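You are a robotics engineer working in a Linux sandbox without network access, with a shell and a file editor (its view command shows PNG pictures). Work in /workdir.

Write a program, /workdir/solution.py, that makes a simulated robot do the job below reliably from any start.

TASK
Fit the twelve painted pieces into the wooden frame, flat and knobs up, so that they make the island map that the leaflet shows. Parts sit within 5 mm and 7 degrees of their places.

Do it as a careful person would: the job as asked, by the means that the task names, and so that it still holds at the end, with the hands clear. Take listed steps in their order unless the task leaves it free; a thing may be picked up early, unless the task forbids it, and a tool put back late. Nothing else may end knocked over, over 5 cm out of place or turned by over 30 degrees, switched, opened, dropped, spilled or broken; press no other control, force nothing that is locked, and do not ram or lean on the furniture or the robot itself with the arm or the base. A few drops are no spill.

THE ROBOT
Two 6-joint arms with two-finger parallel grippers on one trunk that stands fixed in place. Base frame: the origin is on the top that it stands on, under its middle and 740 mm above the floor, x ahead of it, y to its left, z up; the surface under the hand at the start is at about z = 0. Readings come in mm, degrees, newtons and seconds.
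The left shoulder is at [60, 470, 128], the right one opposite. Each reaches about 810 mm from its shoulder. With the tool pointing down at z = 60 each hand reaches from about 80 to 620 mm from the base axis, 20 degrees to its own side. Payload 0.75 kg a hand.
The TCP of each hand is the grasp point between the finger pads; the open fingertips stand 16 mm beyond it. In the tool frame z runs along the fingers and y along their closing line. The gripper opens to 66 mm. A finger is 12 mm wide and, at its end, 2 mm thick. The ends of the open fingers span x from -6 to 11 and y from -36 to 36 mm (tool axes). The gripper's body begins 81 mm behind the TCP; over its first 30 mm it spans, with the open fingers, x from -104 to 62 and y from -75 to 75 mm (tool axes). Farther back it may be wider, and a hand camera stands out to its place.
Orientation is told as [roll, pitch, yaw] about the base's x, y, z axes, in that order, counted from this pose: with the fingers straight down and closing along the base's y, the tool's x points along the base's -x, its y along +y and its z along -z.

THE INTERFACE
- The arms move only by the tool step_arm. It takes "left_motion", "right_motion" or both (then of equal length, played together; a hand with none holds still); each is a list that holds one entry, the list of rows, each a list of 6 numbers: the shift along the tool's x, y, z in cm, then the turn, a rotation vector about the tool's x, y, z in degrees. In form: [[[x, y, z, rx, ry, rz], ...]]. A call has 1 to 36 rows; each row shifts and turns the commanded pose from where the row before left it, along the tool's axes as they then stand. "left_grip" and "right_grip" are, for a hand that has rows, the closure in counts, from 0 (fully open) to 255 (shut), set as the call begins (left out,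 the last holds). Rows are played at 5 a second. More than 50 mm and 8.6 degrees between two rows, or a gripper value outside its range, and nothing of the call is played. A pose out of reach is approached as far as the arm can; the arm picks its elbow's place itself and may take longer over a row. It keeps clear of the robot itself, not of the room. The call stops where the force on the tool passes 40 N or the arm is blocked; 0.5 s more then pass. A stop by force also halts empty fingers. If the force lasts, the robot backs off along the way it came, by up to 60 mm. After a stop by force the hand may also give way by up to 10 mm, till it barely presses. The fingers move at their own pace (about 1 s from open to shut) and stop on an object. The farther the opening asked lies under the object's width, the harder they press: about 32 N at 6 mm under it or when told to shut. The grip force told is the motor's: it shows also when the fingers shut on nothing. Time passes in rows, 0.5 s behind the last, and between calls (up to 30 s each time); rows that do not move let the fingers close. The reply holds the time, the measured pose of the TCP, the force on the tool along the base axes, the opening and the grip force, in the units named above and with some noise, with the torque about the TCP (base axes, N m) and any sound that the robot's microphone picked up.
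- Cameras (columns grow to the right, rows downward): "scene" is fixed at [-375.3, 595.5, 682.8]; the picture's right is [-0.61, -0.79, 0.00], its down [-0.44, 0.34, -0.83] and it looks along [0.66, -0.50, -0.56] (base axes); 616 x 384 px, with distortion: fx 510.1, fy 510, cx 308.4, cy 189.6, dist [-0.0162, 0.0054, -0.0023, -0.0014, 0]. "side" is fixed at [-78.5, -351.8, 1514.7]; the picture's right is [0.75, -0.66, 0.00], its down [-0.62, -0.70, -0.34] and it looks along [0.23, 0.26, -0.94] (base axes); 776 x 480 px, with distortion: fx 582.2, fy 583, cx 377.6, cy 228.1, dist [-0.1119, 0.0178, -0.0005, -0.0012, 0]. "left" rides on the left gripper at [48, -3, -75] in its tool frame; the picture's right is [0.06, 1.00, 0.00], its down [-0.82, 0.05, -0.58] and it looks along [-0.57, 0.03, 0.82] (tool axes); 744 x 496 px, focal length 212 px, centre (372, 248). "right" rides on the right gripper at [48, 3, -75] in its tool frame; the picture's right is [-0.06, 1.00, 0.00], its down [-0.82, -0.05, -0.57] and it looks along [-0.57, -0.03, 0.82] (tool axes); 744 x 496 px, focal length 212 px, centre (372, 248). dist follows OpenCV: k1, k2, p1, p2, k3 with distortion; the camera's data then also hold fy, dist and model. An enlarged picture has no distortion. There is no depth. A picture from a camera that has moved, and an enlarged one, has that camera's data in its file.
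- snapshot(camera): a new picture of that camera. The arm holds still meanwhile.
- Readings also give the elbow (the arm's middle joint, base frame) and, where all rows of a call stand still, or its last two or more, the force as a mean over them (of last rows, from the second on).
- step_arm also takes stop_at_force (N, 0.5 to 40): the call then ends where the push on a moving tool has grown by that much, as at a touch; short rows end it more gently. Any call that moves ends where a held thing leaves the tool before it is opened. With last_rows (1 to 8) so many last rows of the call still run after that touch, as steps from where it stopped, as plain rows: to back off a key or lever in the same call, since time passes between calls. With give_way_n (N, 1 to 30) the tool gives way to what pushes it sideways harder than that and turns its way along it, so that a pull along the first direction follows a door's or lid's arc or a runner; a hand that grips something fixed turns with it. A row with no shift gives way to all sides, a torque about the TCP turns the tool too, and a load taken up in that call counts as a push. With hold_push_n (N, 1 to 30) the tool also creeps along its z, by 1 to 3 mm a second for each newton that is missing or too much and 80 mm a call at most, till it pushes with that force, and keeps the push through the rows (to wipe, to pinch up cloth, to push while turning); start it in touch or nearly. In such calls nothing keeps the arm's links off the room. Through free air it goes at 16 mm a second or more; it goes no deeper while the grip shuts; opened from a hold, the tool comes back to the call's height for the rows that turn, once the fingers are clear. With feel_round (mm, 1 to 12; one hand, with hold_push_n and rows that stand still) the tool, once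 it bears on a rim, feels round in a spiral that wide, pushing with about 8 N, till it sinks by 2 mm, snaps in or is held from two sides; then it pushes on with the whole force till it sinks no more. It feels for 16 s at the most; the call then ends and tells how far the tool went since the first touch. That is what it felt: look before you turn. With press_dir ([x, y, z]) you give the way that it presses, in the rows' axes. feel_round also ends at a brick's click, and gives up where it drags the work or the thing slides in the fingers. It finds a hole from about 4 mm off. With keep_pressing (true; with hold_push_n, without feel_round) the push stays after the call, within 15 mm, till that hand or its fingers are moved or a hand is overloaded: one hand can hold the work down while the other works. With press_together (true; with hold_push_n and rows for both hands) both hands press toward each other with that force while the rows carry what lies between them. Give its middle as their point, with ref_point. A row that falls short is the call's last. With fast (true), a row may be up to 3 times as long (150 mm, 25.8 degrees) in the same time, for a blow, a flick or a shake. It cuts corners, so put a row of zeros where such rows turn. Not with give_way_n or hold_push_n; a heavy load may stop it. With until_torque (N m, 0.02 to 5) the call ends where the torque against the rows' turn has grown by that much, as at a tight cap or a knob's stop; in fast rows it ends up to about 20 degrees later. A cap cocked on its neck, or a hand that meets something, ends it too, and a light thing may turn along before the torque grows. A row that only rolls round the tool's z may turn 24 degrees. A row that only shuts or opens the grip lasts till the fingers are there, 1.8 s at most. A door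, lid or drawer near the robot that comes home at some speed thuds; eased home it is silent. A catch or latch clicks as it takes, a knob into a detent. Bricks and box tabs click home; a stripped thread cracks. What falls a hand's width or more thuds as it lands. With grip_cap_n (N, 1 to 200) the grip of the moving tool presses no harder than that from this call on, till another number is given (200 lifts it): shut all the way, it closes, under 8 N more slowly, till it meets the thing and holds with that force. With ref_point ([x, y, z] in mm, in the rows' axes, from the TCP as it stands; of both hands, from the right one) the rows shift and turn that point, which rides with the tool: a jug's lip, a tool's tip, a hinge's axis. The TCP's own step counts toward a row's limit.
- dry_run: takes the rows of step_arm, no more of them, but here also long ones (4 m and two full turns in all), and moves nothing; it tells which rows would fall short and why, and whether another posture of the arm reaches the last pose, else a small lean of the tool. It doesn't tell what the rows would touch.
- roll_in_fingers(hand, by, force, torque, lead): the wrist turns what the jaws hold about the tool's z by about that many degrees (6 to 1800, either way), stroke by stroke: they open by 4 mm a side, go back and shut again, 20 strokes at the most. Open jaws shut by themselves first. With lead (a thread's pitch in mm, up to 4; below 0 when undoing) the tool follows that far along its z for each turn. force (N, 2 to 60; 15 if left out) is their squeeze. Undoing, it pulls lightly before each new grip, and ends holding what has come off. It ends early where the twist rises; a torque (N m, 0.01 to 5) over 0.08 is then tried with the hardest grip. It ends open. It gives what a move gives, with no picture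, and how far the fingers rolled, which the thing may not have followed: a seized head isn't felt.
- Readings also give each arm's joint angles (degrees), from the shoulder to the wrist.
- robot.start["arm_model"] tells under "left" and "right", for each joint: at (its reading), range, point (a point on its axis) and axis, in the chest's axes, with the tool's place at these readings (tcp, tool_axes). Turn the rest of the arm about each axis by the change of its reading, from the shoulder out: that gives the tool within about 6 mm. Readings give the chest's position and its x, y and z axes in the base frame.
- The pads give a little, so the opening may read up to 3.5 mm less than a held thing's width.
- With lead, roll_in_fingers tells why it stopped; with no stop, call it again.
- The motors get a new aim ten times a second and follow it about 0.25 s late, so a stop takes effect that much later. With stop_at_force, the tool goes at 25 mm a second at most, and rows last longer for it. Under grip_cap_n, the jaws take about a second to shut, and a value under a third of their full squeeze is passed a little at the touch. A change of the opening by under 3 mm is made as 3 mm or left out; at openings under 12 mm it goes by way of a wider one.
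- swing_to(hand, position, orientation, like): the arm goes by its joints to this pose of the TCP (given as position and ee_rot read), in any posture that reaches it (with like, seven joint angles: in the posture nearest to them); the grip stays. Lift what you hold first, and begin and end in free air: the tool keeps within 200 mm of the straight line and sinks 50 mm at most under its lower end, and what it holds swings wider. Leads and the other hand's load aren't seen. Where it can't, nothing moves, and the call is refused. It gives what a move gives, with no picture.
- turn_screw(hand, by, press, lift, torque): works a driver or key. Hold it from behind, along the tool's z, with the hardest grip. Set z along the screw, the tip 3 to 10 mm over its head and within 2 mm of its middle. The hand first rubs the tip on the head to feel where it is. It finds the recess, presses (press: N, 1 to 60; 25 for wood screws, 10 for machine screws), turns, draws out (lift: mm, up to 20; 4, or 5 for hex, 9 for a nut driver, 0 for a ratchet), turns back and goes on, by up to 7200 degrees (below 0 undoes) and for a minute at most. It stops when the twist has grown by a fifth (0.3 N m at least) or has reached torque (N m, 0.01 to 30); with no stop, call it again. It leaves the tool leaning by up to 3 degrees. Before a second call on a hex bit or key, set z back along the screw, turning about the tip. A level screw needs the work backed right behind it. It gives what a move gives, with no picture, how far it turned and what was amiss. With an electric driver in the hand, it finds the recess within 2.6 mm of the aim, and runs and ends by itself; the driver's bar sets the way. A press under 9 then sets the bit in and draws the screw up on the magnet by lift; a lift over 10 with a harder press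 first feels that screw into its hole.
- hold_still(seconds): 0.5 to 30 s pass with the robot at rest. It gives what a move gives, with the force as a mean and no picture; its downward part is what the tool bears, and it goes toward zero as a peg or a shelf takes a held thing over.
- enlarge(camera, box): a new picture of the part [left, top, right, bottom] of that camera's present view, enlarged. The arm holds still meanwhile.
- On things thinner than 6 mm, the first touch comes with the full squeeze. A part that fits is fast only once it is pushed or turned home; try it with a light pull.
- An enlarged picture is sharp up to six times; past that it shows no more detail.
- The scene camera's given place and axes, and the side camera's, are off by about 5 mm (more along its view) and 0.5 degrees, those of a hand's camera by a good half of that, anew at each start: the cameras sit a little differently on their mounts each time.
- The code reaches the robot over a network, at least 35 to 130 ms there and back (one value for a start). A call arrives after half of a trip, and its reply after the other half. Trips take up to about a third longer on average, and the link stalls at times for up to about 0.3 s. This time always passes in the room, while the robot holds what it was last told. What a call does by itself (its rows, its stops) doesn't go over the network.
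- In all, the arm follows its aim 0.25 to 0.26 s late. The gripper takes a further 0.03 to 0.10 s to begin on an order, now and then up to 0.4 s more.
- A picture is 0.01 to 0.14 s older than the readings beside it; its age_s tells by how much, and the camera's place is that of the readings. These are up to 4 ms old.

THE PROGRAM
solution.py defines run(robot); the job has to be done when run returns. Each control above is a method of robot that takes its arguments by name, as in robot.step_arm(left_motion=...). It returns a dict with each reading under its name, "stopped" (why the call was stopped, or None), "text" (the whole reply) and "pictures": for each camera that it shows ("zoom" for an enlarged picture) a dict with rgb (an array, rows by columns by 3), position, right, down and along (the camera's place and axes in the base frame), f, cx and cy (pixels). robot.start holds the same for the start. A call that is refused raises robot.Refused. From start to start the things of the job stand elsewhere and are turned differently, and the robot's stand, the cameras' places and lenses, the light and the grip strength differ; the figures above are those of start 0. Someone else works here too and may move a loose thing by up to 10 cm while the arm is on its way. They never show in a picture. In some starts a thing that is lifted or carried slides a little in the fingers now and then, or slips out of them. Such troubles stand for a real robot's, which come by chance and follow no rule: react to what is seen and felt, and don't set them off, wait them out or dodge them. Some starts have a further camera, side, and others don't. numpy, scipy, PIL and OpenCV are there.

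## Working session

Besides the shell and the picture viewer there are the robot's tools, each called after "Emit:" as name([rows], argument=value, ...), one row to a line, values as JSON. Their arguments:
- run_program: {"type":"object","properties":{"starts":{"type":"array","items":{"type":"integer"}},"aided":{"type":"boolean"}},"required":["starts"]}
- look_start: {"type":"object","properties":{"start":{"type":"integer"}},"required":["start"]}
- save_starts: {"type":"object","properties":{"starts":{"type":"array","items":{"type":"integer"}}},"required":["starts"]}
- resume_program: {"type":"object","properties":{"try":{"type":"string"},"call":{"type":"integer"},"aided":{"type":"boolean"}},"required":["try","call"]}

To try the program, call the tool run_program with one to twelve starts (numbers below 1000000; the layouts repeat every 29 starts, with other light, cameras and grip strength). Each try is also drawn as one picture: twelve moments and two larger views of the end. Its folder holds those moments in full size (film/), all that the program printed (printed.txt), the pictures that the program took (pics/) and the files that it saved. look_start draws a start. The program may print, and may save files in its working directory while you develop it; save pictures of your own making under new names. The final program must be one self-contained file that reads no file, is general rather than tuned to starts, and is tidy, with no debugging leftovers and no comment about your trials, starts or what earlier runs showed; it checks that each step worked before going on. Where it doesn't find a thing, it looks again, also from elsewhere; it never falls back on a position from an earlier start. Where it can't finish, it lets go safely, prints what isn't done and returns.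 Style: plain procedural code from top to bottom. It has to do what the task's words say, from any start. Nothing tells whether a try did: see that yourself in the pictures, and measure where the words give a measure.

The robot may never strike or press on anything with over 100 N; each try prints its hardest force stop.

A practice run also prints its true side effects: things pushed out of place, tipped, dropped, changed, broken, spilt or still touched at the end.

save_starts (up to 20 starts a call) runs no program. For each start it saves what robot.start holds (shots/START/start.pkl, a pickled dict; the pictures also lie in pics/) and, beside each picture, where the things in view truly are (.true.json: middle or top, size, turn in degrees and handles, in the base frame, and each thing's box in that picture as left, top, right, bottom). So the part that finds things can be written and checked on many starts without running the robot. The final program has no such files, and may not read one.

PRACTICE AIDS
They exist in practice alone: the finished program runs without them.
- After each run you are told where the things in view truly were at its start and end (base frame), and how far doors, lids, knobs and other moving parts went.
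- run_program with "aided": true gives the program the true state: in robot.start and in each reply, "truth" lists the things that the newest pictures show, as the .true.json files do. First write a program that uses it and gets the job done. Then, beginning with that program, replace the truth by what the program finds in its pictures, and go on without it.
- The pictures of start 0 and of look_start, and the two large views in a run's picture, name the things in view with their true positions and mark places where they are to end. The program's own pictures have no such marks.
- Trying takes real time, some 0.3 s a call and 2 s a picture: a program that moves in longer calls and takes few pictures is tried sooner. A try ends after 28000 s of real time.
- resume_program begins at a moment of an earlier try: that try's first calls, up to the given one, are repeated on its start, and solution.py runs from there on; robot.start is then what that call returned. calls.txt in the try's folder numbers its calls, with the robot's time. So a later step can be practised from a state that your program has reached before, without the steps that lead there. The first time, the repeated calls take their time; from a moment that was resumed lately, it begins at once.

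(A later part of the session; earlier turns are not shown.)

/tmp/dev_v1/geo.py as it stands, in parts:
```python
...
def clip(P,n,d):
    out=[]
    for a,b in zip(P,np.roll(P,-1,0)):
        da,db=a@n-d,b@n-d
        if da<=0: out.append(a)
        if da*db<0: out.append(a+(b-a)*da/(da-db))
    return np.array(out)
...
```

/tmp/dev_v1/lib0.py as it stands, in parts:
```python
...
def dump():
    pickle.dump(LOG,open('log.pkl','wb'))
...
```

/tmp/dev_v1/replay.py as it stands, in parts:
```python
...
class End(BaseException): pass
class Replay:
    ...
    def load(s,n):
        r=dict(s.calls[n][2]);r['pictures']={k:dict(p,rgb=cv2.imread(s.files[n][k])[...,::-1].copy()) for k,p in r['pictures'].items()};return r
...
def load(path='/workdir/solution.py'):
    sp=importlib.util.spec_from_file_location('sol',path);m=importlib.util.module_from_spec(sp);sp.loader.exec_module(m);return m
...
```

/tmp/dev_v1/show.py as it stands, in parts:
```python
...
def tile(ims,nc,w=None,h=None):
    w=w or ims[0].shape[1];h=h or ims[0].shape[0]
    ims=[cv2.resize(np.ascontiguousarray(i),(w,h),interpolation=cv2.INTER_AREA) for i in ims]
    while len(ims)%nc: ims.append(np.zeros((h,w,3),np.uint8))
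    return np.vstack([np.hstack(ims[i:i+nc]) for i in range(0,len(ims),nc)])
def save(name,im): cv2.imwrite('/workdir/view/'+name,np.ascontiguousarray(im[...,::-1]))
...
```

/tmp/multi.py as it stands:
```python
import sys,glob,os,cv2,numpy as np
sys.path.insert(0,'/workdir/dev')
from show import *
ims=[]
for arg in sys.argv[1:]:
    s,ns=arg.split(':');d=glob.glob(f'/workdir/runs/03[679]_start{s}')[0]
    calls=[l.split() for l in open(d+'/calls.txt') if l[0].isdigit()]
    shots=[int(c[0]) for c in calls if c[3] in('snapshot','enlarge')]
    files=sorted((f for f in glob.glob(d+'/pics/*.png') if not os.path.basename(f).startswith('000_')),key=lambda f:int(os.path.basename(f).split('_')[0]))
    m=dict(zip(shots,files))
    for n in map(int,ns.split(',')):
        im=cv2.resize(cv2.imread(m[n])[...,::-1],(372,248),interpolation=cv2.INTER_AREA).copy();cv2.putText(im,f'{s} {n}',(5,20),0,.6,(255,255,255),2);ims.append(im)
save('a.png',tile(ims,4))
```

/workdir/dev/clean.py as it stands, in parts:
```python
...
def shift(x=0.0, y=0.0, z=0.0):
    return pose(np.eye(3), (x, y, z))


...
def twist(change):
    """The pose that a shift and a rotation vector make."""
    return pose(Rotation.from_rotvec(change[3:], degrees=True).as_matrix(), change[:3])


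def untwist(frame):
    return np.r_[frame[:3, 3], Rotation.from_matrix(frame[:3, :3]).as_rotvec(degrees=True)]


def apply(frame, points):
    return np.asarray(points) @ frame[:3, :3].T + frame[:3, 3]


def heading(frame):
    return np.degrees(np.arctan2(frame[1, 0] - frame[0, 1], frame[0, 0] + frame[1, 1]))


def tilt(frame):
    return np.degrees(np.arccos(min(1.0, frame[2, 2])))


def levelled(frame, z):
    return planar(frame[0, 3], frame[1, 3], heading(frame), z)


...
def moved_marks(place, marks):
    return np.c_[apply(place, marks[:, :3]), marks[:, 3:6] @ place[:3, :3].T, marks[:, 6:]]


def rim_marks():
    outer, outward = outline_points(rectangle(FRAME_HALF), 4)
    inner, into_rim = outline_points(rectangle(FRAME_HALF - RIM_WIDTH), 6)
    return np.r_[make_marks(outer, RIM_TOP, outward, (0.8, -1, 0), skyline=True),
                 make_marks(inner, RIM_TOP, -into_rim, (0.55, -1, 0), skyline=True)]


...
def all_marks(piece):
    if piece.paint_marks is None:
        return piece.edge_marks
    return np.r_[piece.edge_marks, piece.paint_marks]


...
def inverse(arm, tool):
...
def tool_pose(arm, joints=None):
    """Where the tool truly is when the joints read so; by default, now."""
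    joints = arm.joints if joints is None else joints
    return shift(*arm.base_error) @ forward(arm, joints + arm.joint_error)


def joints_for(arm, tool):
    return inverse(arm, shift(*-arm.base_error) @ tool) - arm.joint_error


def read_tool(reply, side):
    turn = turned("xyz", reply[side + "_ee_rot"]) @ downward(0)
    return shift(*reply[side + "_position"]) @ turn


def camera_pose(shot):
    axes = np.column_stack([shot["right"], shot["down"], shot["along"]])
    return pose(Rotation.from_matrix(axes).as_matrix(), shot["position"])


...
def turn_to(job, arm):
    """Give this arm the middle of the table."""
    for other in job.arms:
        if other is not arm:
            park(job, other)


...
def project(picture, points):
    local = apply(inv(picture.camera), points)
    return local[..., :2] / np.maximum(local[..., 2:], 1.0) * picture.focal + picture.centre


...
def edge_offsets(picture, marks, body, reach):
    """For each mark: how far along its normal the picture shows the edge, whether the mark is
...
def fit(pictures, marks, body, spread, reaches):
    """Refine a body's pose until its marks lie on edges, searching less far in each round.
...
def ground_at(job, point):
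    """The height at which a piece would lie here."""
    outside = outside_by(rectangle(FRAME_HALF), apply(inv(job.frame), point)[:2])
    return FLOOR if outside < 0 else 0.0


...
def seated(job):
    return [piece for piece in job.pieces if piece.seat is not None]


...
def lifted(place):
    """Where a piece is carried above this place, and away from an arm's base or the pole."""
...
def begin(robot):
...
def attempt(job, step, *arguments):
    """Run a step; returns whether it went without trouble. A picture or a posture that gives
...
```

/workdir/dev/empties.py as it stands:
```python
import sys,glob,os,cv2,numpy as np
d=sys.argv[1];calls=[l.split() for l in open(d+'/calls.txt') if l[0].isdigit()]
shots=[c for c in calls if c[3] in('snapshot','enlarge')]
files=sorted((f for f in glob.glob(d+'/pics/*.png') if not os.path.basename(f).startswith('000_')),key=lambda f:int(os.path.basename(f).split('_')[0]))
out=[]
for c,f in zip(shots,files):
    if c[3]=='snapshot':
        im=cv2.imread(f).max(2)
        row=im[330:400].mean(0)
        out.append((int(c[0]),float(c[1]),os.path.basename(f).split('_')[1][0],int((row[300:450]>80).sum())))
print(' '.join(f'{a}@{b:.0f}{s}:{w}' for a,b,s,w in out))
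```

```bash
cd /workdir && grep -H "lies_home.*False" runs/0[23]*/verbose.txt | cut -c1-150 | tail -30; echo; grep -c CAUGHT runs/03[0-8]*/verbose.txt | grep -v ':0' | tail -20; cat dev/replay.py; cat dev/pseudo2.py; cat runs/039_start2030/pics/0[01]0_*.json | head -c 1200; ls runs/039_start2030/pics | head -30
```

```text
runs/022_start51/verbose.txt:[721 595s] lies_home 7 False [-1.39  5.3   4.52  0.05  9.82] packed [0.9 1.8]
runs/022_start52/verbose.txt:[847 709s] lies_home 11 False [-4.8  -0.71  0.26 -0.04  0.7 ] packed [ 0.9 -0.9]
runs/026_start84/verbose.txt:[365 330s] lies_home 3 False [-2.45  4.2   4.15  0.27  8.52] packed [0.9 0.9]
runs/034_start1013/verbose.txt:[1124 912s] lies_home 6 False [-0.55  2.11  3.91 -0.3   2.92] packed [-0.8  2.2]
runs/034_start1013/verbose.txt:[1220 968s] lies_home 6 False [-1.06  2.01  3.89 -0.3   2.86] packed [-0.8  2.2]
runs/034_start1013/verbose.txt:[1320 1023s] lies_home 6 False [-1.24  1.97  3.86 -0.31  2.83] packed [-0.8  2.2]
runs/034_start1013/verbose.txt:[1412 1074s] lies_home 6 False [-0.76  2.08  3.92 -0.3   2.85] packed [-0.8  2.2]
runs/034_start1013/verbose.txt:[1512 1129s] lies_home 6 False [-1.18  2.04  4.   -0.31  2.88] packed [-0.8  2.2]
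runs/034_start1013/verbose.txt:[1606 1185s] lies_home 6 False [-0.37  2.1   3.96 -0.77  2.89] packed [-0.8  2.2]
runs/034_start1013/verbose.txt:[1702 1239s] lies_home 6 False [-1.04  2.03  3.93 -0.47  2.92] packed [-0.8  2.2]
runs/034_start1013/verbose.txt:[1812 1299s] lies_home 6 False [-0.47  2.15  3.91 -0.51  2.81] packed [-0.8  2.2]
runs/034_start1013/verbose.txt:[1909 1350s] lies_home 6 False [-0.5   2.27  3.96 -0.33  2.89] packed [-0.8  2.2]
runs/034_start1013/verbose.txt:[2004 1403s] lies_home 6 False [-0.79  2.29  3.87 -0.32  2.89] packed [-0.8  2.2]
runs/034_start1013/verbose.txt:[2098 1458s] lies_home 6 False [-0.82  2.27  3.88 -0.32  2.93] packed [-0.8  2.2]
runs/034_start1013/verbose.txt:[2192 1512s] lies_home 6 False [-0.7   2.4   3.81 -0.26  2.87] packed [-0.8  2.2]
runs/034_start1013/verbose.txt:[2283 1564s] lies_home 6 False [-0.69  2.44  3.86 -0.27  2.89] packed [-0.8  2.2]
runs/034_start1013/verbose.txt:[2379 1616s] lies_home 6 False [-0.03  2.51  3.97 -0.33  2.82] packed [-0.8  2.2]
runs/034_start1013/verbose.txt:[2476 1671s] lies_home 6 False [-0.38  2.29  3.88 -0.24  2.91] packed [-0.8  2.2]
runs/034_start1013/verbose.txt:[2570 1726s] lies_home 6 False [-0.83  2.13  3.94 -0.64  2.86] packed [-0.8  2.2]
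runs/034_start1013/verbose.txt:[2663 1779s] lies_home 6 False [-0.02  2.6   3.88 -0.32  2.91] packed [-0.8  2.2]
runs/034_start1013/verbose.txt:[2755 1834s] lies_home 6 False [-0.44  2.29  3.95 -0.34  2.82] packed [-0.8  2.2]
runs/034_start1013/verbose.txt:[2852 1889s] lies_home 6 False [-0.67  2.4   3.94 -0.32  2.87] packed [-0.8  2.2]
runs/034_start1013/verbose.txt:[2948 1941s] lies_home 6 False [-0.67  2.35  3.87 -0.28  2.85] packed [-0.8  2.2]
runs/034_start1013/verbose.txt:[3044 1992s] lies_home 6 False [-0.87  2.1   3.9  -0.64  2.79] packed [-0.8  2.2]
runs/034_start1013/verbose.txt:[3142 2045s] lies_home 6 False [-0.87  2.12  3.84 -0.65  2.88] packed [-0.8  2.2]
runs/034_start1013/verbose.txt:[3236 2093s] lies_home 6 False [-0.19  2.53  3.88 -0.27  2.92] packed [-0.8  2.2]
runs/034_start1013/verbose.txt:[3333 2147s] lies_home 6 False [-0.85  2.26  3.93 -0.34  2.91] packed [-0.8  2.2]
runs/034_start1013/verbose.txt:[3427 2199s] lies_home 6 False [-0.75  2.03  3.93 -0.66  2.89] packed [-0.8  2.2]
runs/034_start1013/verbose.txt:[3525 2254s] lies_home 6 False [-0.21  2.4   3.9  -0.46  2.87] packed [-0.8  2.2]
runs/034_start1013/verbose.txt:[3616 2304s] lies_home 6 False [-0.53  2.16  3.8  -0.32  2.86] packed [-0.8  2.2]

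runs/030_start101/verbose.txt:1
runs/030_start102/verbose.txt:1
runs/034_start1012/verbose.txt:4
runs/034_start1013/verbose.txt:1
import sys,pickle,glob,cv2,numpy as np,importlib.util,os,re
class Refused(Exception): pass
class End(BaseException): pass
class Replay:
    Refused=Refused
    def __init__(s,d,stop=None):
        s.d=d;s.calls=pickle.load(open(d+'/calls.pkl','rb'));s.n=0;s.stop=stop or len(s.calls)-1
        files=sorted(glob.glob(d+'/pics/*.png'),key=lambda f:int(os.path.basename(f).split('_')[0]))
        groups={}
        for f in files: groups.setdefault(int(os.path.basename(f).split('_')[0]),{})[os.path.basename(f)[:-4].split('_',1)[1]]=f
        order=[n for n,c in enumerate(s.calls) if isinstance(c[2],dict) and c[2]['pictures']]
        s.files=dict(zip(order,[groups[k] for k in sorted(groups)]));s.start=s.load(0)
    def load(s,n):
        r=dict(s.calls[n][2]);r['pictures']={k:dict(p,rgb=cv2.imread(s.files[n][k])[...,::-1].copy()) for k,p in r['pictures'].items()};return r
    def __getattr__(s,name):
        def call(**kw):
            s.n+=1
            if s.n>s.stop or s.calls[s.n][0]!=name: raise End(f'{s.n} {name}')
            if isinstance(s.calls[s.n][2],str): raise Refused(s.calls[s.n][2])
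            return s.load(s.n)
        return call
def load(path='/workdir/solution.py'):
    sp=importlib.util.spec_from_file_location('sol',path);m=importlib.util.module_from_spec(sp);sp.loader.exec_module(m);return m
def replay(d,stop=None,m=None):
    m=m or load()
    try: m.run(Replay(d,stop))
    except End as e: print('replay ended',e)
    return m
if __name__=='__main__':
    m=replay(sys.argv[1],int(sys.argv[2]) if len(sys.argv)>2 else None);print('\n'.join(m._VERB))
import sys,json;sys.path.insert(0,'/workdir/dev')
from replay import *
from show import *
from types import SimpleNamespace
np.set_printoptions(precision=2,suppress=True,linewidth=220)
m=load('/workdir/dev/clean.py');job,S=pickle.load(open('/tmp/pseudo.pkl','rb'))
P={p.index:p for p in job.pieces};seat0={i:P[i].seat for i in range(4)}
pp=lambda T:np.r_[T[:3,3],m.heading(T),m.tilt(T)]
def pictures(n,idx):
    s=S[n];arm=job.arms[s['side']=='right'];arm.piece=P.get(idx);arm.gap=12 if idx is not None else 66
    arm.joints=m.inverse(arm,m.camera_pose(s)@m.inv(arm.given_mount))
    job.robot=SimpleNamespace(snapshot=lambda camera:dict(pictures={camera:S[n]}),enlarge=lambda camera,box:dict(pictures={'zoom':S[n+1]}))
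    return arm,[m.take_picture(job,arm),m.take_picture(job,arm,[0,0,1,1])]
f=m.fit;log=[]
def g(*a): r=f(*a);log.append((len(a[1]),r));return r
m.fit=g
def step(n,idx,first=False,show=False):
    arm,pics=pictures(n,idx);tool=m.tool_pose(arm)
    if idx is not None:
        if first: 
            place=m.levelled(job.frame@m.home_of(P[idx]),0);place[:3,3]=m.apply(tool,(0,0,10))-(0,0,19.5);arm.hold=m.inv(tool)@place;arm.h0=arm.hold
        ok=m.see_hold(arm,pics)
    del log[:]
    try: t=m.see_tray(job,pics)
    except m.Trouble as e: t=log[1][1].pose;print(e)
    rel=m.inv(t)@tool@arm.hold
    print(n,'whole',log[0][1].count,round(log[0][1].share,2),'rim',log[1][1].count,round(log[1][1].share,2),pp(t),*(('hold',ok,m.untwist(arm.hold@m.inv(arm.h0)),'piece',pp(rel)-(*P[idx].knob,16,0,0),'hi',m.highest_corner(P[idx],rel).round(1)) if idx is not None else ()))
    if show:
        mk=m.rim_marks()
        for p in pics:
            im=(np.nan_to_num(p.rgb)*170).clip(0,255).astype(np.uint8).copy();off,seen,found,_=m.edge_offsets(p,mk,t,1.2)
            for q,sn,fo,o in zip(m.project(p,m.apply(t,mk[:,:3])),seen,found,off):
                if sn: cv2.circle(im,tuple(int(v) for v in q.round()),1,(0,0,255) if fo and abs(o)<.4 else (255,0,0),-1)
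            ims.append(im)
ims=[]
if __name__=='__main__':
    print([n for n in S if n+1 in S and S[n]['f']<213])
    P[2].seat=P[3].seat=None
    for n in (309,315,319,323): step(n,2,n==309)
    P[2].seat=seat0[2];step(339,None)
    step(395,3,True,True)
    for n in (422,425,432): step(n,None)
    for n in (455,459,463,470,474,478,485,489,498,505,509,516,523): step(n,3,n==455,n==470)
    save('a.png',tile(ims,2))
{"position": [309.5, 213.1, 290.1], "right": [-0.0555, 0.9984, 0.0099], "down": [0.8239, 0.0402, 0.5653], "along": [0.564, 0.0396, -0.8248], "f": 212.2, "cx": 372.0, "cy": 248.0, "age_s": 0.055}{"position": [304.9, -24.1, 288.8], "right": [0.0562, 0.9983, -0.0146], "down": [0.8213, -0.038, 0.5693], "along": [0.5678, -0.0439, -0.8221], "f": 212.2, "cx": 372.0, "cy": 248.0, "age_s": 0.05}{"position": [-28.8, -198.9, 1186.4], "right": [0.5542, -0.8324, 0.0], "down": [-0.7778, -0.5179, -0.3562], "along": [0.2965, 0.1974, -0.9344], "f": 408.0, "cx": 308.4, "cy": 189.6, "fy": 407.9, "dist": [-0.0162, 0.0054, -0.0023, -0.0014, 0], "model": "radial", "age_s": 0.078}{"position": [575.6, -87.1, 1524.4], "right": [0.1476, 0.989, 0.0], "down": [0.9471, -0.1413, -0.2883], "along": [-0.2851, 0.0425, -0.9575], "f": 617.3, "cx": 377.6, "cy": 228.1, "fy": 618.2, "dist": [-0.1119, 0.0178, -0.0005, -0.0012, 0], "model": "radial", "age_s": 0.084}000_left.json
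000_left.png
000_right.json
000_right.png
000_scene.json
000_scene.png
000_side.json
000_side.png
008_left.json
008_left.png
012_left.json
012_left.png
013_zoom.json
013_zoom.png
018_left.json
018_left.png
019_zoom.json
019_zoom.png
024_left.json
024_left.png
025_zoom.json
025_zoom.png
030_left.json
030_left.png
031_zoom.json
031_zoom.png
037_left.json
037_left.png
038_zoom.json
038_zoom.png
```

```bash
cd /workdir && cat > dev/ghost.py <<'EOF'
"""Drive the program's vision and logic from the pictures of a run that has no log."""
import sys,json,glob,os,pickle,cv2,numpy as np
sys.path.insert(0,'/workdir/dev')
from replay import load,End,Refused
from types import SimpleNamespace
np.set_printoptions(precision=2,suppress=True,linewidth=220)
def ghost(d,stop,path='/workdir/dev/clean.py',verbose=True,hook=None):
    m=load(path)
    calls=[l.split() for l in open(d+'/calls.txt') if l[0].isdigit()]
    shots=[int(c[0]) for c in calls if c[3] in('snapshot','enlarge')]
    files=sorted((f for f in glob.glob(d+'/pics/*.png') if not os.path.basename(f).startswith('000_')),key=lambda f:int(os.path.basename(f).split('_')[0]))
    def rd(f): return dict(json.load(open(f[:-4]+'.json')),rgb=cv2.imread(f)[...,::-1].copy(),side=f[:-4].split('_')[-1])
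    st=SimpleNamespace(i=0,n=0,job=None)
    ref=pickle.load(open('/workdir/runs/038_start2022/calls.pkl','rb'))[0][2]
    start=dict(ref,pictures={s:rd(f'{d}/pics/000_{s}.png') for s in('left','right')})
    mounts={s:m.inv(m.read_tool(ref,s))@m.camera_pose(ref['pictures'][s]) for s in('left','right')}
    job=m.begin(SimpleNamespace(start=ref,Refused=Refused));st.job=job
    def peek(k=0): return rd(files[st.i+k])
    def nxt(camera,box=None):
        if shots[st.i]>stop: raise End(str(shots[st.i]))
        s=peek();st.n=shots[st.i];st.i+=1
        if s['side']!=(camera if box is None else 'zoom'): raise End(f'diverged at {st.n}')
        arm=job.arms[camera=='right']
        if box is None: arm.joints=m.inverse(arm,m.camera_pose(s)@m.inv(arm.given_mount))
        arm.gap=66 if arm.piece is None else 11.5
        return dict(pictures={camera:s})
    job.robot.snapshot=job.robot.enlarge=nxt
    def goto(job,arm,goal,*a,**k): arm.joints=m.joints_for(arm,goal)
    def settle(job,arm,goal,slack,above,**k): arm.joints=m.joints_for(arm,m.shift(z=above)@goal)
    def sink(job,arm,z,*a):
        t=m.tool_pose(arm);t[2,3]=z;arm.joints=m.joints_for(arm,t);return 0
    def take_view(job,arm,target,distance,*a):
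        s=peek()
        if s['side']!=arm.side: return False
        return np.linalg.norm(m.apply(m.camera_pose(s)@m.inv(arm.given_mount),arm.given_mount[:3,3]+distance*np.array([-0.1,0,0.995]))-target)<60
    def tool_of(s):
        arm=job.arms[s['side']=='right'];return arm,m.tool_pose(arm,m.inverse(arm,m.camera_pose(s)@m.inv(arm.given_mount)))
    def plan(job,piece):
        arm,tool=tool_of(peek());rel=m.inv(m.lifted(piece.pose))@tool
        grasp=min((g for g,_ in m.GRASPS),key=lambda g:np.linalg.norm(m.untwist(m.inv(g)@rel)[3:]))
        at=tool_of(peek(4))[1]@m.inv(grasp)
        direct=np.linalg.norm((m.inv(job.frame)@at)[:2,3]-piece.knob)<30 and abs(m.heading(m.inv(job.frame)@at))<15
        say('=== plan',piece.index,arm.side,direct)
        return arm,grasp,None if direct else m.levelled(at,m.ground_at(job,at[:3,3]))
    for n in('rest','park','turn_to','take_command'): setattr(m,n,lambda *a,**k:None)
    m.travel=m.move_straight=goto;m.settle=settle;m.sink=sink;m.take_view=take_view;m.plan=plan;m.route=lambda *a:True
    def say(*a):
        if verbose: print(st.n,*a)
    pp=lambda T:np.r_[T[:3,3],m.heading(T),m.tilt(T)]
    off=lambda p,T:pp(T)-(*p.knob,16,0,0)
    fits=[];f=m.fit
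    def g(*a): r=f(*a);fits.append(r);return r
    m.fit=g
    see_tray=m.see_tray
    def st_(job,pics):
        del fits[:]
        if hook: hook(m,job,pics,st.n)
        t=see_tray(job,pics);arm=next((a for a in job.arms if a.piece),None)
        say('tray',pp(t),[(int(x.count),round(float(x.share),2)) for x in fits],'seats',[off(p,p.seat)[[0,1]].round(1).tolist() for p in m.seated(job)],*(('held',off(arm.piece,m.inv(t)@m.tool_pose(arm)@arm.hold)) if arm else ()))
        return t
    m.see_tray=st_
    lh=m.lies_home
    def lh_(p,s): r=lh(p,s);say('lies_home',p.index,r,off(p,s));return r
    m.lies_home=lh_
    try:
        for _ in range(70):
            m.attempt(job,m.next_step)
            if job.done: break
    except End as e: print('end',e)
    return m,job,st
if __name__=='__main__': ghost(sys.argv[1],int(sys.argv[2]))
EOF
time python3 dev/ghost.py runs/039_start2030 352
```

```text
end diverged at 113
real	0m20.831s
user	0m20.868s
sys	0m0.124s
```

```bash
cd /workdir && sed -i "s/for n in('rest','park','turn_to','take_command')/for n in('rest','take_command')/; s/^        s=peek()\n        if s\['side'\]!=arm.side: return False//" dev/ghost.py && python3 - <<'EOF'
s=open('/workdir/dev/ghost.py').read()
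s=s.replace("        s=peek()\n        if s['side']!=arm.side: return False","        s=peek();m.turn_to(job,arm)\n        if s['side']!=arm.side: return False")
s=s.replace("        if s['side']!=(camera if box is None else 'zoom'): raise End(f'diverged at {st.n}')","        if s['side']!=(camera if box is None else 'zoom'):\n            if box is None and s['side']=='zoom': print(st.n,'skip zoom');return nxt(camera)\n            if box is not None: print(st.n,'no zoom');st.i-=1;return dict(pictures={camera:peek(-1)})\n            raise End(f'diverged at {st.n}')")
open('/workdir/dev/ghost.py','w').write(s)
EOF
time python3 dev/ghost.py runs/039_start2030 352
```

```text
113 no zoom
133 no zoom
146 === plan 0 right True
Trouble: the right hand does not get to piece 1 of row 1
Trouble: the left hand does not see the frame
Trouble: the left hand does not see the frame
Trouble: the left hand does not see the frame
Trouble: the left hand does not see the frame
Trouble: the left hand does not see the frame
Trouble: the left hand does not see the frame
Trouble: the left hand does not see the frame
Trouble: the left hand does not see the frame
Trouble: the left hand does not see the frame
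Trouble: the left hand does not see the frame
Trouble: the left hand does not see the frame
Trouble: the left hand does not see the frame
Trouble: the left hand does not see the frame
Trouble: the left hand does not see the frame
Trouble: the left hand does not see the frame
Trouble: the left hand does not see the frame
Trouble: the left hand does not see the frame
Trouble: the left hand does not see the frame
Trouble: the left hand does not see the frame
Trouble: the left hand does not see the frame
Trouble: the left hand does not see the frame
Trouble: the left hand does not see the frame
Trouble: the left hand does not see the frame
Trouble: the left hand does not see the frame
Trouble: the left hand does not see the frame
Trouble: the left hand does not see the frame
Trouble: the left hand does not see the frame
Trouble: the left hand does not see the frame
Trouble: the left hand does not see the frame
Trouble: the left hand does not see the frame
Trouble: the left hand does not see the frame
Trouble: the left hand does not see the frame
Trouble: the left hand does not see the frame
Trouble: the left hand does not see the frame
Trouble: the left hand does not see the frame
Trouble: the left hand does not see the frame
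Trouble: the left hand does not see the frame
Trouble: the left hand does not see the frame
Trouble: the left hand does not see the frame
Trouble: the left hand does not see the frame
Trouble: the left hand does not see the frame
Trouble: the left hand does not see the frame
Trouble: the left hand does not see the frame
Trouble: the left hand does not see the frame
Trouble: the left hand does not see the frame
Trouble: the left hand does not see the frame
Trouble: the left hand does not see the frame
Trouble: the left hand does not see the frame
Trouble: the left hand does not see the frame
Trouble: the left hand does not see the frame
Trouble: the left hand does not see the frame
Trouble: the left hand does not see the frame
Trouble: the left hand does not see the frame
Trouble: the left hand does not see the frame
Trouble: the left hand does not see the frame
Trouble: the left hand does not see the frame
Trouble: the left hand does not see the frame
Trouble: the left hand does not see the frame
Trouble: the left hand does not see the frame
Trouble: the left hand does not see the frame
Trouble: the left hand does not see the frame
Trouble: the left hand does not see the frame
Trouble: the left hand does not see the frame
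Trouble: the left hand does not see the frame
Trouble: the left hand does not see the frame
Trouble: the left hand does not see the frame
Trouble: the left hand does not see the frame
Trouble: the left hand does not see the frame
Trouble: the left hand does not see the frame
real	0m34.974s
user	0m34.978s
sys	0m0.224s
```

```bash
cd /workdir && python3 - <<'EOF'
s=open('/workdir/dev/ghost.py').read()
s=s.replace("    def say(*a):","    lu=m.lined_up\n    m.lined_up=lambda arm,goal,slack,above: above==10 or lu(arm,goal,slack,above)\n    def say(*a):")
s=s.replace("            m.attempt(job,m.next_step)\n","            bad=0 if m.attempt(job,m.next_step) else bad+1\n            if bad>2: break\n").replace("    try:\n        for _","    try:\n        bad=0\n        for _")
open('/workdir/dev/ghost.py','w').write(s)
EOF
time python3 dev/ghost.py runs/039_start2030 352
```

```text
113 no zoom
133 no zoom
146 === plan 0 right True
169 tray [306.13 -59.38  -0.08 -89.34   0.05] [(331, 1.0), (331, 1.0)] seats [] held [ 0.36 -2.54 44.6   3.14  0.66]
173 tray [305.94 -59.26  -0.02 -89.32   0.  ] [(317, 1.0), (317, 1.0)] seats [] held [ 1.81 -3.88 18.29 -0.03  0.28]
178 tray [305.96 -59.3   -0.   -89.32   0.04] [(326, 1.0), (326, 1.0)] seats [] held [ 1.02 -1.57 13.95 -0.4   0.85]
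185 tray [305.49 -59.57  -0.12 -89.31   0.03] [(267, 1.0), (267, 1.0)] seats [] held [ 2.5  -2.06  1.72 -0.38  0.47]
194 tray [305.55 -59.53   0.01 -89.35   0.04] [(528, 1.0), (528, 1.0)] seats []
194 lies_home 0 True [-0.2   0.79  0.    0.08  0.17]
194 === plan 1 right True
213 tray [306.37 -59.13  -0.07 -89.41   0.03] [(341, 0.97), (341, 0.97), (0, 0.0)] seats [[-0.2, 0.8]] held [ 1.74  1.35 45.51 -0.02  0.41]
217 tray [306.3  -59.14  -0.06 -89.39   0.02] [(263, 1.0), (263, 1.0), (0, 0.0)] seats [[-0.2, 0.8]] held [ 0.64 -2.32 16.31  0.12  0.26]
222 tray [306.38 -59.13  -0.05 -89.4    0.01] [(248, 1.0), (248, 1.0), (0, 0.0)] seats [[-0.2, 0.8]] held [-0.07 -0.73 13.16  0.27  0.62]
229 tray [306.27 -59.14  -0.04 -89.4    0.03] [(211, 1.0), (211, 1.0), (0, 0.0)] seats [[-0.2, 0.8]] held [-0.06 -2.17  1.14  1.29  2.37]
238 tray [306.21 -58.77  -0.18 -89.4    0.05] [(863, 0.86), (468, 0.97), (418, 0.81)] seats [[-0.3, 0.9]]
238 lies_home 1 True [-0.87 -0.06  0.06  0.19  0.01]
238 === plan 2 right True
261 tray [306.14 -58.81   0.06 -89.34   0.13] [(1384, 0.95), (366, 1.0), (183, 0.95), (850, 0.95)] seats [[-0.6, 0.9], [-1.1, -0.1]] held [ 2.43 -1.75 44.89  0.07  0.09]
265 tray [306.21 -58.63   0.07 -89.39   0.07] [(1258, 0.96), (248, 1.0), (148, 0.99), (865, 0.95)] seats [[-0.6, 0.9], [-1.2, -0.1]] held [ 3.11 -3.67 17.04  0.4   0.16]
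271 tray [306.17 -58.67   0.3  -89.39   0.06] [(1236, 0.97), (231, 1.0), (142, 1.0), (865, 0.96)] seats [[-0.6, 0.9], [-1.2, -0.1]] held [ 0.73 -1.   13.53 -0.18  0.34]
277 tray [306.17 -58.56   0.11 -89.41   0.08] [(1115, 0.96), (191, 1.0), (125, 1.0), (808, 0.96)] seats [[-0.6, 0.9], [-1.3, -0.1]] held [ 2.12 -2.24  2.56 -0.08  0.72]
290 tray [306.17 -58.92  -0.1  -89.36   0.04] [(1530, 0.96), (487, 1.0), (176, 0.93), (873, 0.95)] seats [[-0.8, 0.9], [-1.4, -0.1]]
Trouble: piece 3 of row 1 does not lie flat at its place
304 === plan 2 right True
328 tray [306.1  -58.63   0.04 -89.35   0.05] [(1654, 0.93), (351, 0.99), (333, 0.86), (973, 0.93)] seats [[-0.7, 0.9], [-1.4, -0.1]] held [ 1.83 -0.4  46.83 -0.    0.18]
332 tray [306.1  -58.99   0.13 -89.36   0.05] [(1263, 0.93), (202, 1.0), (261, 0.84), (799, 0.94)] seats [[-0.7, 0.8], [-1.4, -0.1]] held [ 0.93 -0.83 19.12  0.04  0.33]
336 tray [305.99 -58.96   0.09 -89.37   0.07] [(1117, 0.92), (189, 1.0), (194, 0.78), (743, 0.95)] seats [[-0.7, 0.8], [-1.4, -0.1]] held [ 0.35 -0.89 14.41  0.36  0.11]
341 tray [306.31 -58.69   0.26 -89.37   0.05] [(973, 0.92), (148, 1.0), (173, 0.81), (659, 0.94)] seats [[-0.6, 0.8], [-1.4, -0.1]] held [ 2.16 -2.33  3.46  0.36  1.46]
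352 tray [306.13 -58.65  -0.01 -89.38   0.01] [(1373, 0.9), (405, 1.0), (188, 0.8), (800, 0.89)] seats [[-0.7, 0.8], [-1.4, -0.1]]
352 lies_home 2 True [-2.35  0.8   0.12  0.05  0.09]
352 === plan 3 left False
end 359
real	0m37.068s
user	0m37.089s
sys	0m0.188s
```

```bash
cd /workdir && (python3 dev/ghost.py runs/037_start2022 540 > /tmp/g2022.txt 2>&1 & python3 dev/ghost.py runs/039_start2025 920 > /tmp/g2025.txt 2>&1; wait); cut -c1-230 /tmp/g2022.txt | tail -42; echo; grep -v tray /tmp/g2025.txt | tail -32; grep tray /tmp/g2025.txt | tail -14 | sed 's/\[(.*seats.*\]\]//' 
```

```text
152 === plan 0 right False
174 === plan 0 left True
207 tray [361.58  -5.01   0.28 -89.73   0.04] [(238, 0.87), (238, 0.87)] seats [] held [-1.98  3.73 43.42  0.21  0.17]
211 tray [361.47  -4.91   0.23 -89.75   0.02] [(183, 0.63), (182, 0.62)] seats [] held [ 2.59 -1.47 16.53 -0.08  0.48]
214 tray [361.35  -4.89   0.26 -89.76   0.01] [(184, 0.64), (183, 0.63)] seats [] held [ 2.46 -1.5  16.13 -0.07  0.44]
218 tray [361.35  -4.99   0.02 -89.77   0.  ] [(167, 0.83), (167, 0.8)] seats [] held [ 1.06 -2.39  3.7  -0.06  0.6 ]
232 tray [361.48  -4.98   0.19 -89.71   0.05] [(523, 0.96), (525, 0.96)] seats []
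232 lies_home 0 True [-1.02  1.05 -0.16 -0.02  0.05]
232 === plan 1 left True
253 tray [361.69  -5.03   0.11 -89.65   0.1 ] [(750, 0.93), (326, 0.99), (430, 0.89)] seats [[-1.0, 1.0]] held [-2.46 -0.51 43.36  0.07  0.2 ]
257 tray [361.62  -5.27   0.52 -89.65   0.05] [(562, 0.9), (157, 0.99), (408, 0.87)] seats [[-1.0, 0.9]] held [-0.62 -1.54 16.62 -0.15  0.03]
263 tray [361.67  -5.15   0.36 -89.65   0.03] [(569, 0.89), (148, 1.0), (422, 0.85)] seats [[-1.1, 0.9]] held [ 0.56 -1.11 12.48  0.13  0.12]
267 tray [361.4   -5.03   0.19 -89.69   0.04] [(465, 0.85), (128, 1.0), (355, 0.8)] seats [[-1.0, 0.9]] held [-1.14 -2.33  3.15  0.19  0.99]
282 tray [361.72  -4.84   0.15 -89.67   0.05] [(933, 0.94), (491, 0.99), (444, 0.89)] seats [[-1.0, 0.9]]
282 lies_home 1 True [-1.68  0.49 -0.04 -0.14  0.18]
282 === plan 2 right True
306 tray [361.97  -6.01   0.24 -89.66   0.07] [(311, 0.97), (237, 1.0), (0, 0.0), (74, 0.88)] seats [[-1.0, 0.9], [-1.7, 0.5]] held [-0.06 -1.89 43.51  0.3   0.11]
310 tray [361.63  -6.02   0.34 -89.69   0.02] [(228, 1.0), (228, 1.0), (0, 0.0), (0, 0.0)] seats [[-1.0, 0.9], [-1.7, 0.5]] held [ 8.97 -3.88 13.45 -0.18  0.59]
316 tray [361.68  -5.71   0.18 -89.67   0.02] [(239, 1.0), (234, 1.0), (0, 0.0), (4, 1.0)] seats [[-1.0, 0.9], [-1.7, 0.5]] held [ 5.88 -0.28 16.47 -0.26  0.83]
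320 tray [361.75  -5.71   0.22 -89.67   0.01] [(233, 1.0), (233, 1.0), (0, 0.0), (0, 0.0)] seats [[-1.0, 0.9], [-1.7, 0.5]] held [ 7.31 -0.17 15.82 -0.24  0.65]
324 tray [361.68  -5.71   0.43 -89.67   0.03] [(174, 1.0), (174, 1.0), (0, 0.0), (0, 0.0)] seats [[-1.0, 0.9], [-1.7, 0.5]] held [ 9.84 -1.64  1.56 -0.3   1.24]
Trouble: piece 3 of row 1 is not held by its knob
end diverged at 347

136 === plan 0 right False
Trouble: piece 1 of row 1 is not held by its knob
end diverged at 161
```

```bash
cd /workdir && python3 - <<'EOF'
s=open('/workdir/dev/ghost.py').read()
s=s.replace("    def say(*a):","    sh=m.see_hold\n    def sh_(arm,pics):\n        r=sh(arm,pics)\n        if not r: arm.gap=0\n        return r\n    m.see_hold=sh_\n    def say(*a):")
open('/workdir/dev/ghost.py','w').write(s)
EOF
python3 dev/ghost.py runs/039_start2025 920 > /tmp/g2025.txt 2>&1 &
cat > /tmp/h.py <<'EOF'
import sys;sys.path.insert(0,'/workdir/dev')
from ghost import *
from show import *
import copy
keep={}
def hook(m,job,pics,n):
    if n>=282: keep[n]=(copy.deepcopy(pics),job.frame.copy(),[(p.index,p.seat.copy()) for p in m.seated(job)],copy.deepcopy(job.arms))
m,job,st=ghost('runs/037_start2022',325,verbose=False,hook=hook)
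job.robot=None
pickle.dump((keep,job),open('/tmp/k2022.pkl','wb'))
EOF
python3 /tmp/h.py; python3 /tmp/multi.py 2022:301,302,305,306,309,310,315,316,323,324,339,340 || python3 dev/empties.py runs/037_start2022; wait; grep -v tray /tmp/g2025.txt | tail -12; grep tray /tmp/g2025.txt | tail -14 | sed 's/\[(.*seats.*\]\]//'
```

```text
end 339
7@8l:150 11@12l:129 16@18l:150 21@25l:150 26@29l:150 32@42l:150 37@47l:150 42@50l:150 44@51r:150 50@59r:135 55@64r:150 60@71r:150 65@76r:150 71@89r:138 76@93r:150 81@100r:150 86@103r:150 90@110r:150 99@121r:150 106@128r:150 112@134r:150 116@138r:150 120@140r:150 126@148l:150 130@153l:150 136@158l:150 140@161l:150 146@166l:150 151@169l:150 159@181r:150 168@188r:72 173@193r:71 190@212l:102 201@220l:54 206@224l:76 210@226l:68 213@227l:68 217@229l:77 231@239l:150 237@244l:150 247@251l:79 252@255l:74 256@257l:67 262@261l:67 266@263l:68 281@274l:150 289@284r:150 300@292r:65 305@299r:73 309@301r:72 315@304r:72 319@306r:74 323@308r:74 339@320r:150 347@333l:150 357@340l:79 362@345l:78 379@364r:91 390@372r:30 395@377r:73 401@381r:74 417@399l:129 422@404l:150 425@405l:150 432@414r:150 438@418r:150 450@427r:76 455@431r:76 459@433r:76 463@435r:76 470@439r:75 474@441r:75 478@443r:74 485@447r:75 489@449r:75 498@455r:75 505@459r:76 509@461r:74 516@466r:75 523@470r:74 545@492l:132 550@497l:150 555@500l:150 563@511r:150 575@520r:76 580@522r:76 584@524r:76 591@528r:76 595@530r:76 608@540r:150 614@545r:150 628@556r:72 633@559r:72 637@561r:72 641@564r:72 645@566r:71 661@577r:150 667@588r:150 678@597r:74 683@601r:74 699@620l:128 713@630l:69 718@639l:80 722@642l:81 727@644l:81 733@648l:81 746@658l:150 752@664l:150 765@673l:82 770@678l:82 774@681l:82 780@685l:82 786@689l:83 802@701l:150 808@708l:150 824@720l:84 829@726l:80 833@729l:77 840@734l:79 845@737l:79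 857@746l:150 865@757r:150 876@765r:73 881@773r:70 885@776r:73 893@781r:72 898@784r:73 914@796r:150 920@807r:150 932@816r:70 937@821r:67 954@841l:150 967@850l:80 972@856l:81 976@859l:82 981@862l:82 986@865l:80 999@875l:150 1005@883l:150 1018@892l:81 1023@898l:78 1027@900l:81 1034@905l:79 1040@909l:81 1054@920l:150 1062@931r:150 1069@941l:150 1077@952r:49 1087@959r:0 1092@967r:67 1096@970r:70 1103@975r:70 1111@980r:70 1116@984r:72 1127@992r:143 1135@1003l:150 1145@1010l:67 1150@1015l:74 1154@1018l:76 1182@1040l:75 1205@1058l:75 1211@1062l:77 1219@1068l:150 1224@1072l:150 1227@1074l:150 1230@1075l:150 1233@1076l:150 1236@1077l:150 1239@1079l:150 1246@1088r:150 1249@1089r:150 1252@1090r:150 1255@1092r:150 1258@1093r:150 1261@1094r:150
555 === plan 6 left False
575 === plan 6 right True
637 lies_home 6 True [-1.09  1.69 -0.09  0.24  0.46]
637 === plan 7 right True
686 lies_home 7 True [-0.08  1.27  0.32 -0.19  0.38]
686 === plan 8 left True
751 lies_home 8 True [-1.11 -0.09  0.25 -0.25  0.16]
751 === plan 9 left True
799 lies_home 9 True [ 1.3  -0.48  0.21 -0.2   0.67]
799 === plan 11 right True
Trouble: piece 4 of row 3 does not lie flat at its place
859 === plan 10 right False
721 tray [355.04  -7.76   0.19 -89.99   0.16]  held [ 1.65  1.28 15.69  0.08  0.6 ]
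736 tray [355.04  -7.71   0.11 -90.01   0.1 ]  held [ 1.14  1.02 14.72  0.01  0.6 ]
741 tray [354.96  -7.79   0.23 -89.93   0.13]  held [-1.27 -0.86  2.51 -0.04  1.09]
751 tray [355.45  -7.9   -0.05 -89.74   0.14] 
771 tray [355.34  -7.93   0.24 -89.87   0.13]  held [-0.03 -0.08 43.52 -0.14  0.77]
775 tray [355.44  -7.9    0.34 -89.87   0.1 ]  held [ 4.56  1.12 16.06  0.09  0.32]
782 tray [355.42  -8.03   0.34 -89.87   0.05]  held [ 5.14  1.39 13.08  0.03  0.11]
789 tray [355.59  -7.74   0.44 -89.89   0.07]  held [4.53 1.31 3.91 0.06 0.62]
799 tray [355.52  -7.83   0.12 -89.89   0.05] 
823 tray [355.24  -7.75   0.32 -89.89   0.18]  held [ 0.07 -1.26 45.25  0.33  0.64]
827 tray [355.21  -7.58   0.32 -89.87   0.19]  held [-4.17 -0.36 17.05  0.23  0.33]
832 tray [355.45  -7.33   0.46 -89.84   0.15]  held [-5.81  2.24 15.48 -0.16  0.95]
838 tray [355.29  -7.4    0.43 -89.83   0.14]  held [-4.31  0.08  2.21 -0.16  0.66]
852 tray [355.35  -7.47   0.4  -89.86   0.07] Traceback (most recent call last):
  File "/tmp/multi.py", line 12, in <module>
    im=cv2.resize(cv2.imread(m[n])[...,::-1],(372,248),interpolation=cv2.INTER_AREA).copy();cv2.putText(im,f'{s} {n}',(5,20),0,.6,(255,255,255),2);ims.append(im)
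                             ~^^^
KeyError: 302
```

```bash
cd /workdir && cat > /tmp/v.py <<'EOF'
import sys;sys.path.insert(0,'/workdir/dev')
from ghost import *
from show import *
m=load('/workdir/dev/clean.py');keep,job=pickle.load(open('/tmp/k2022.pkl','rb'))
P={p.index:p for p in job.pieces};ims=[]
pp=lambda T:np.r_[T[:3,3],m.heading(T),m.tilt(T)]
for n in (306,310,324):
    pics,frame,seats,arms=keep[n]
    mk=np.concatenate([m.rim_marks(),*(m.moved_marks(s,m.all_marks(P[i])) for i,s in seats)])
    for p in pics:
        im=(np.nan_to_num(p.rgb)*170).clip(0,255).astype(np.uint8).copy();off,seen,found,_=m.edge_offsets(p,mk,frame,1.2)
        for q,sn,fo,o in zip(m.project(p,m.apply(frame,mk[:,:3])),seen,found,off):
            if sn: cv2.circle(im,tuple(int(v) for v in q.round()),1,(0,0,255) if fo and abs(o)<.6 else (255,0,0),-1)
        ims.append(cv2.resize(im,(744,496)))
    rng=np.random.default_rng(0)
    for k in range(8):
        g=frame@m.twist(rng.normal(size=6)*(1,1,.4,.1,.1,.2)*(k>0))
        w=m.fit(pics,mk,g,np.array([2,2,.7,.2,.2,.7]),(6,3.5,2,1.2))
        print(n,m.untwist(m.inv(frame)@g)[:3],m.untwist(m.inv(frame)@w.pose),w.count,round(w.share,2),np.sqrt(np.diag(w.covariance)))
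save('a.png',tile(ims,2))
EOF
python3 /tmp/v.py
```

```text
306 [0. 0. 0.] [ 1.18  0.25  0.24 -0.07  0.01 -0.  ] 311 0.97 [0.26 0.11 0.24 0.15 0.14 0.14]
306 [ 1.3   0.95 -0.28] [ 1.13  0.24  0.11 -0.16 -0.05  0.05] 313 0.97 [0.26 0.11 0.24 0.15 0.14 0.14]
306 [-2.33 -0.22 -0.5 ] [ 1.07  0.22  0.09 -0.15 -0.05  0.06] 308 0.97 [0.26 0.11 0.24 0.15 0.14 0.14]
306 [ 0.41  1.04 -0.05] [ 1.22  0.24  0.3  -0.01  0.   -0.03] 311 0.97 [0.26 0.11 0.24 0.15 0.14 0.14]
306 [ 0.9   0.09 -0.3 ] [ 1.14  0.24  0.13 -0.14 -0.04  0.05] 311 0.97 [0.26 0.11 0.24 0.15 0.14 0.14]
306 [-1.01 -0.21 -0.06] [ 1.18  0.25  0.26 -0.04  0.02 -0.01] 309 0.97 [0.26 0.11 0.24 0.15 0.14 0.14]
306 [-0.65 -0.13  0.31] [ 1.22  0.23  0.31  0.   -0.02 -0.04] 310 0.97 [0.26 0.11 0.24 0.15 0.14 0.14]
306 [1.35 0.78 0.11] [ 1.21  0.28  0.27 -0.05  0.08 -0.01] 310 0.97 [0.26 0.11 0.24 0.15 0.14 0.14]
310 [0. 0. 0.] [ 0.   -0.34  0.32 -0.02  0.01 -0.01] 228 1.0 [2.   0.26 0.19 0.2  0.15 0.17]
310 [ 1.3   0.95 -0.28] [ 1.3  -0.21  0.24 -0.16 -0.03 -0.02] 229 1.0 [2.   0.25 0.19 0.2  0.16 0.17]
310 [-2.33 -0.22 -0.5 ] [-2.33 -0.28  0.25 -0.11 -0.03  0.  ] 225 1.0 [2.   0.26 0.19 0.2  0.16 0.17]
310 [ 0.41  1.04 -0.05] [ 0.41 -0.49  0.38  0.1  -0.03 -0.01] 228 1.0 [2.   0.25 0.19 0.2  0.15 0.17]
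310 [ 0.9   0.09 -0.3 ] [ 0.9  -0.25  0.25 -0.12 -0.02 -0.01] 228 1.0 [2.   0.25 0.19 0.2  0.15 0.17]
310 [-1.01 -0.21 -0.06] [-1.01 -0.4   0.35  0.03  0.02 -0.  ] 227 1.0 [2.   0.26 0.19 0.2  0.15 0.17]
310 [-0.65 -0.13  0.31] [-0.65 -0.55  0.42  0.14 -0.07 -0.03] 225 1.0 [2.   0.26 0.19 0.2  0.16 0.17]
310 [1.35 0.78 0.11] [ 1.35 -0.28  0.28 -0.05  0.11  0.04] 229 1.0 [2.   0.25 0.19 0.2  0.16 0.17]
324 [0. 0. 0.] [-0.   -0.08  0.41 -0.02  0.02  0.01] 174 1.0 [2.   0.29 0.22 0.2  0.18 0.21]
324 [ 1.3   0.95 -0.28] [ 1.3   0.07  0.32 -0.17 -0.02  0.  ] 176 1.0 [2.   0.29 0.22 0.2  0.18 0.21]
324 [-2.33 -0.22 -0.5 ] [-2.33 -0.01  0.33 -0.11 -0.02  0.03] 173 1.0 [2.   0.3  0.22 0.2  0.18 0.22]
324 [ 0.41  1.04 -0.05] [ 0.41 -0.24  0.48  0.09 -0.03 -0.  ] 174 1.0 [2.   0.29 0.22 0.2  0.18 0.21]
324 [ 0.9   0.09 -0.3 ] [ 0.9   0.02  0.33 -0.12 -0.01  0.02] 175 1.0 [2.   0.29 0.22 0.2  0.18 0.21]
324 [-1.01 -0.21 -0.06] [-1.01 -0.14  0.42  0.03  0.04  0.04] 174 1.0 [2.   0.29 0.22 0.2  0.18 0.22]
324 [-0.65 -0.13  0.31] [-0.65 -0.32  0.53  0.14 -0.08 -0.03] 173 1.0 [2.   0.29 0.22 0.2  0.18 0.22]
324 [1.35 0.78 0.11] [ 1.35 -0.    0.32 -0.05  0.16  0.11] 176 1.0 [2.   0.29 0.22 0.2  0.18 0.21]
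```

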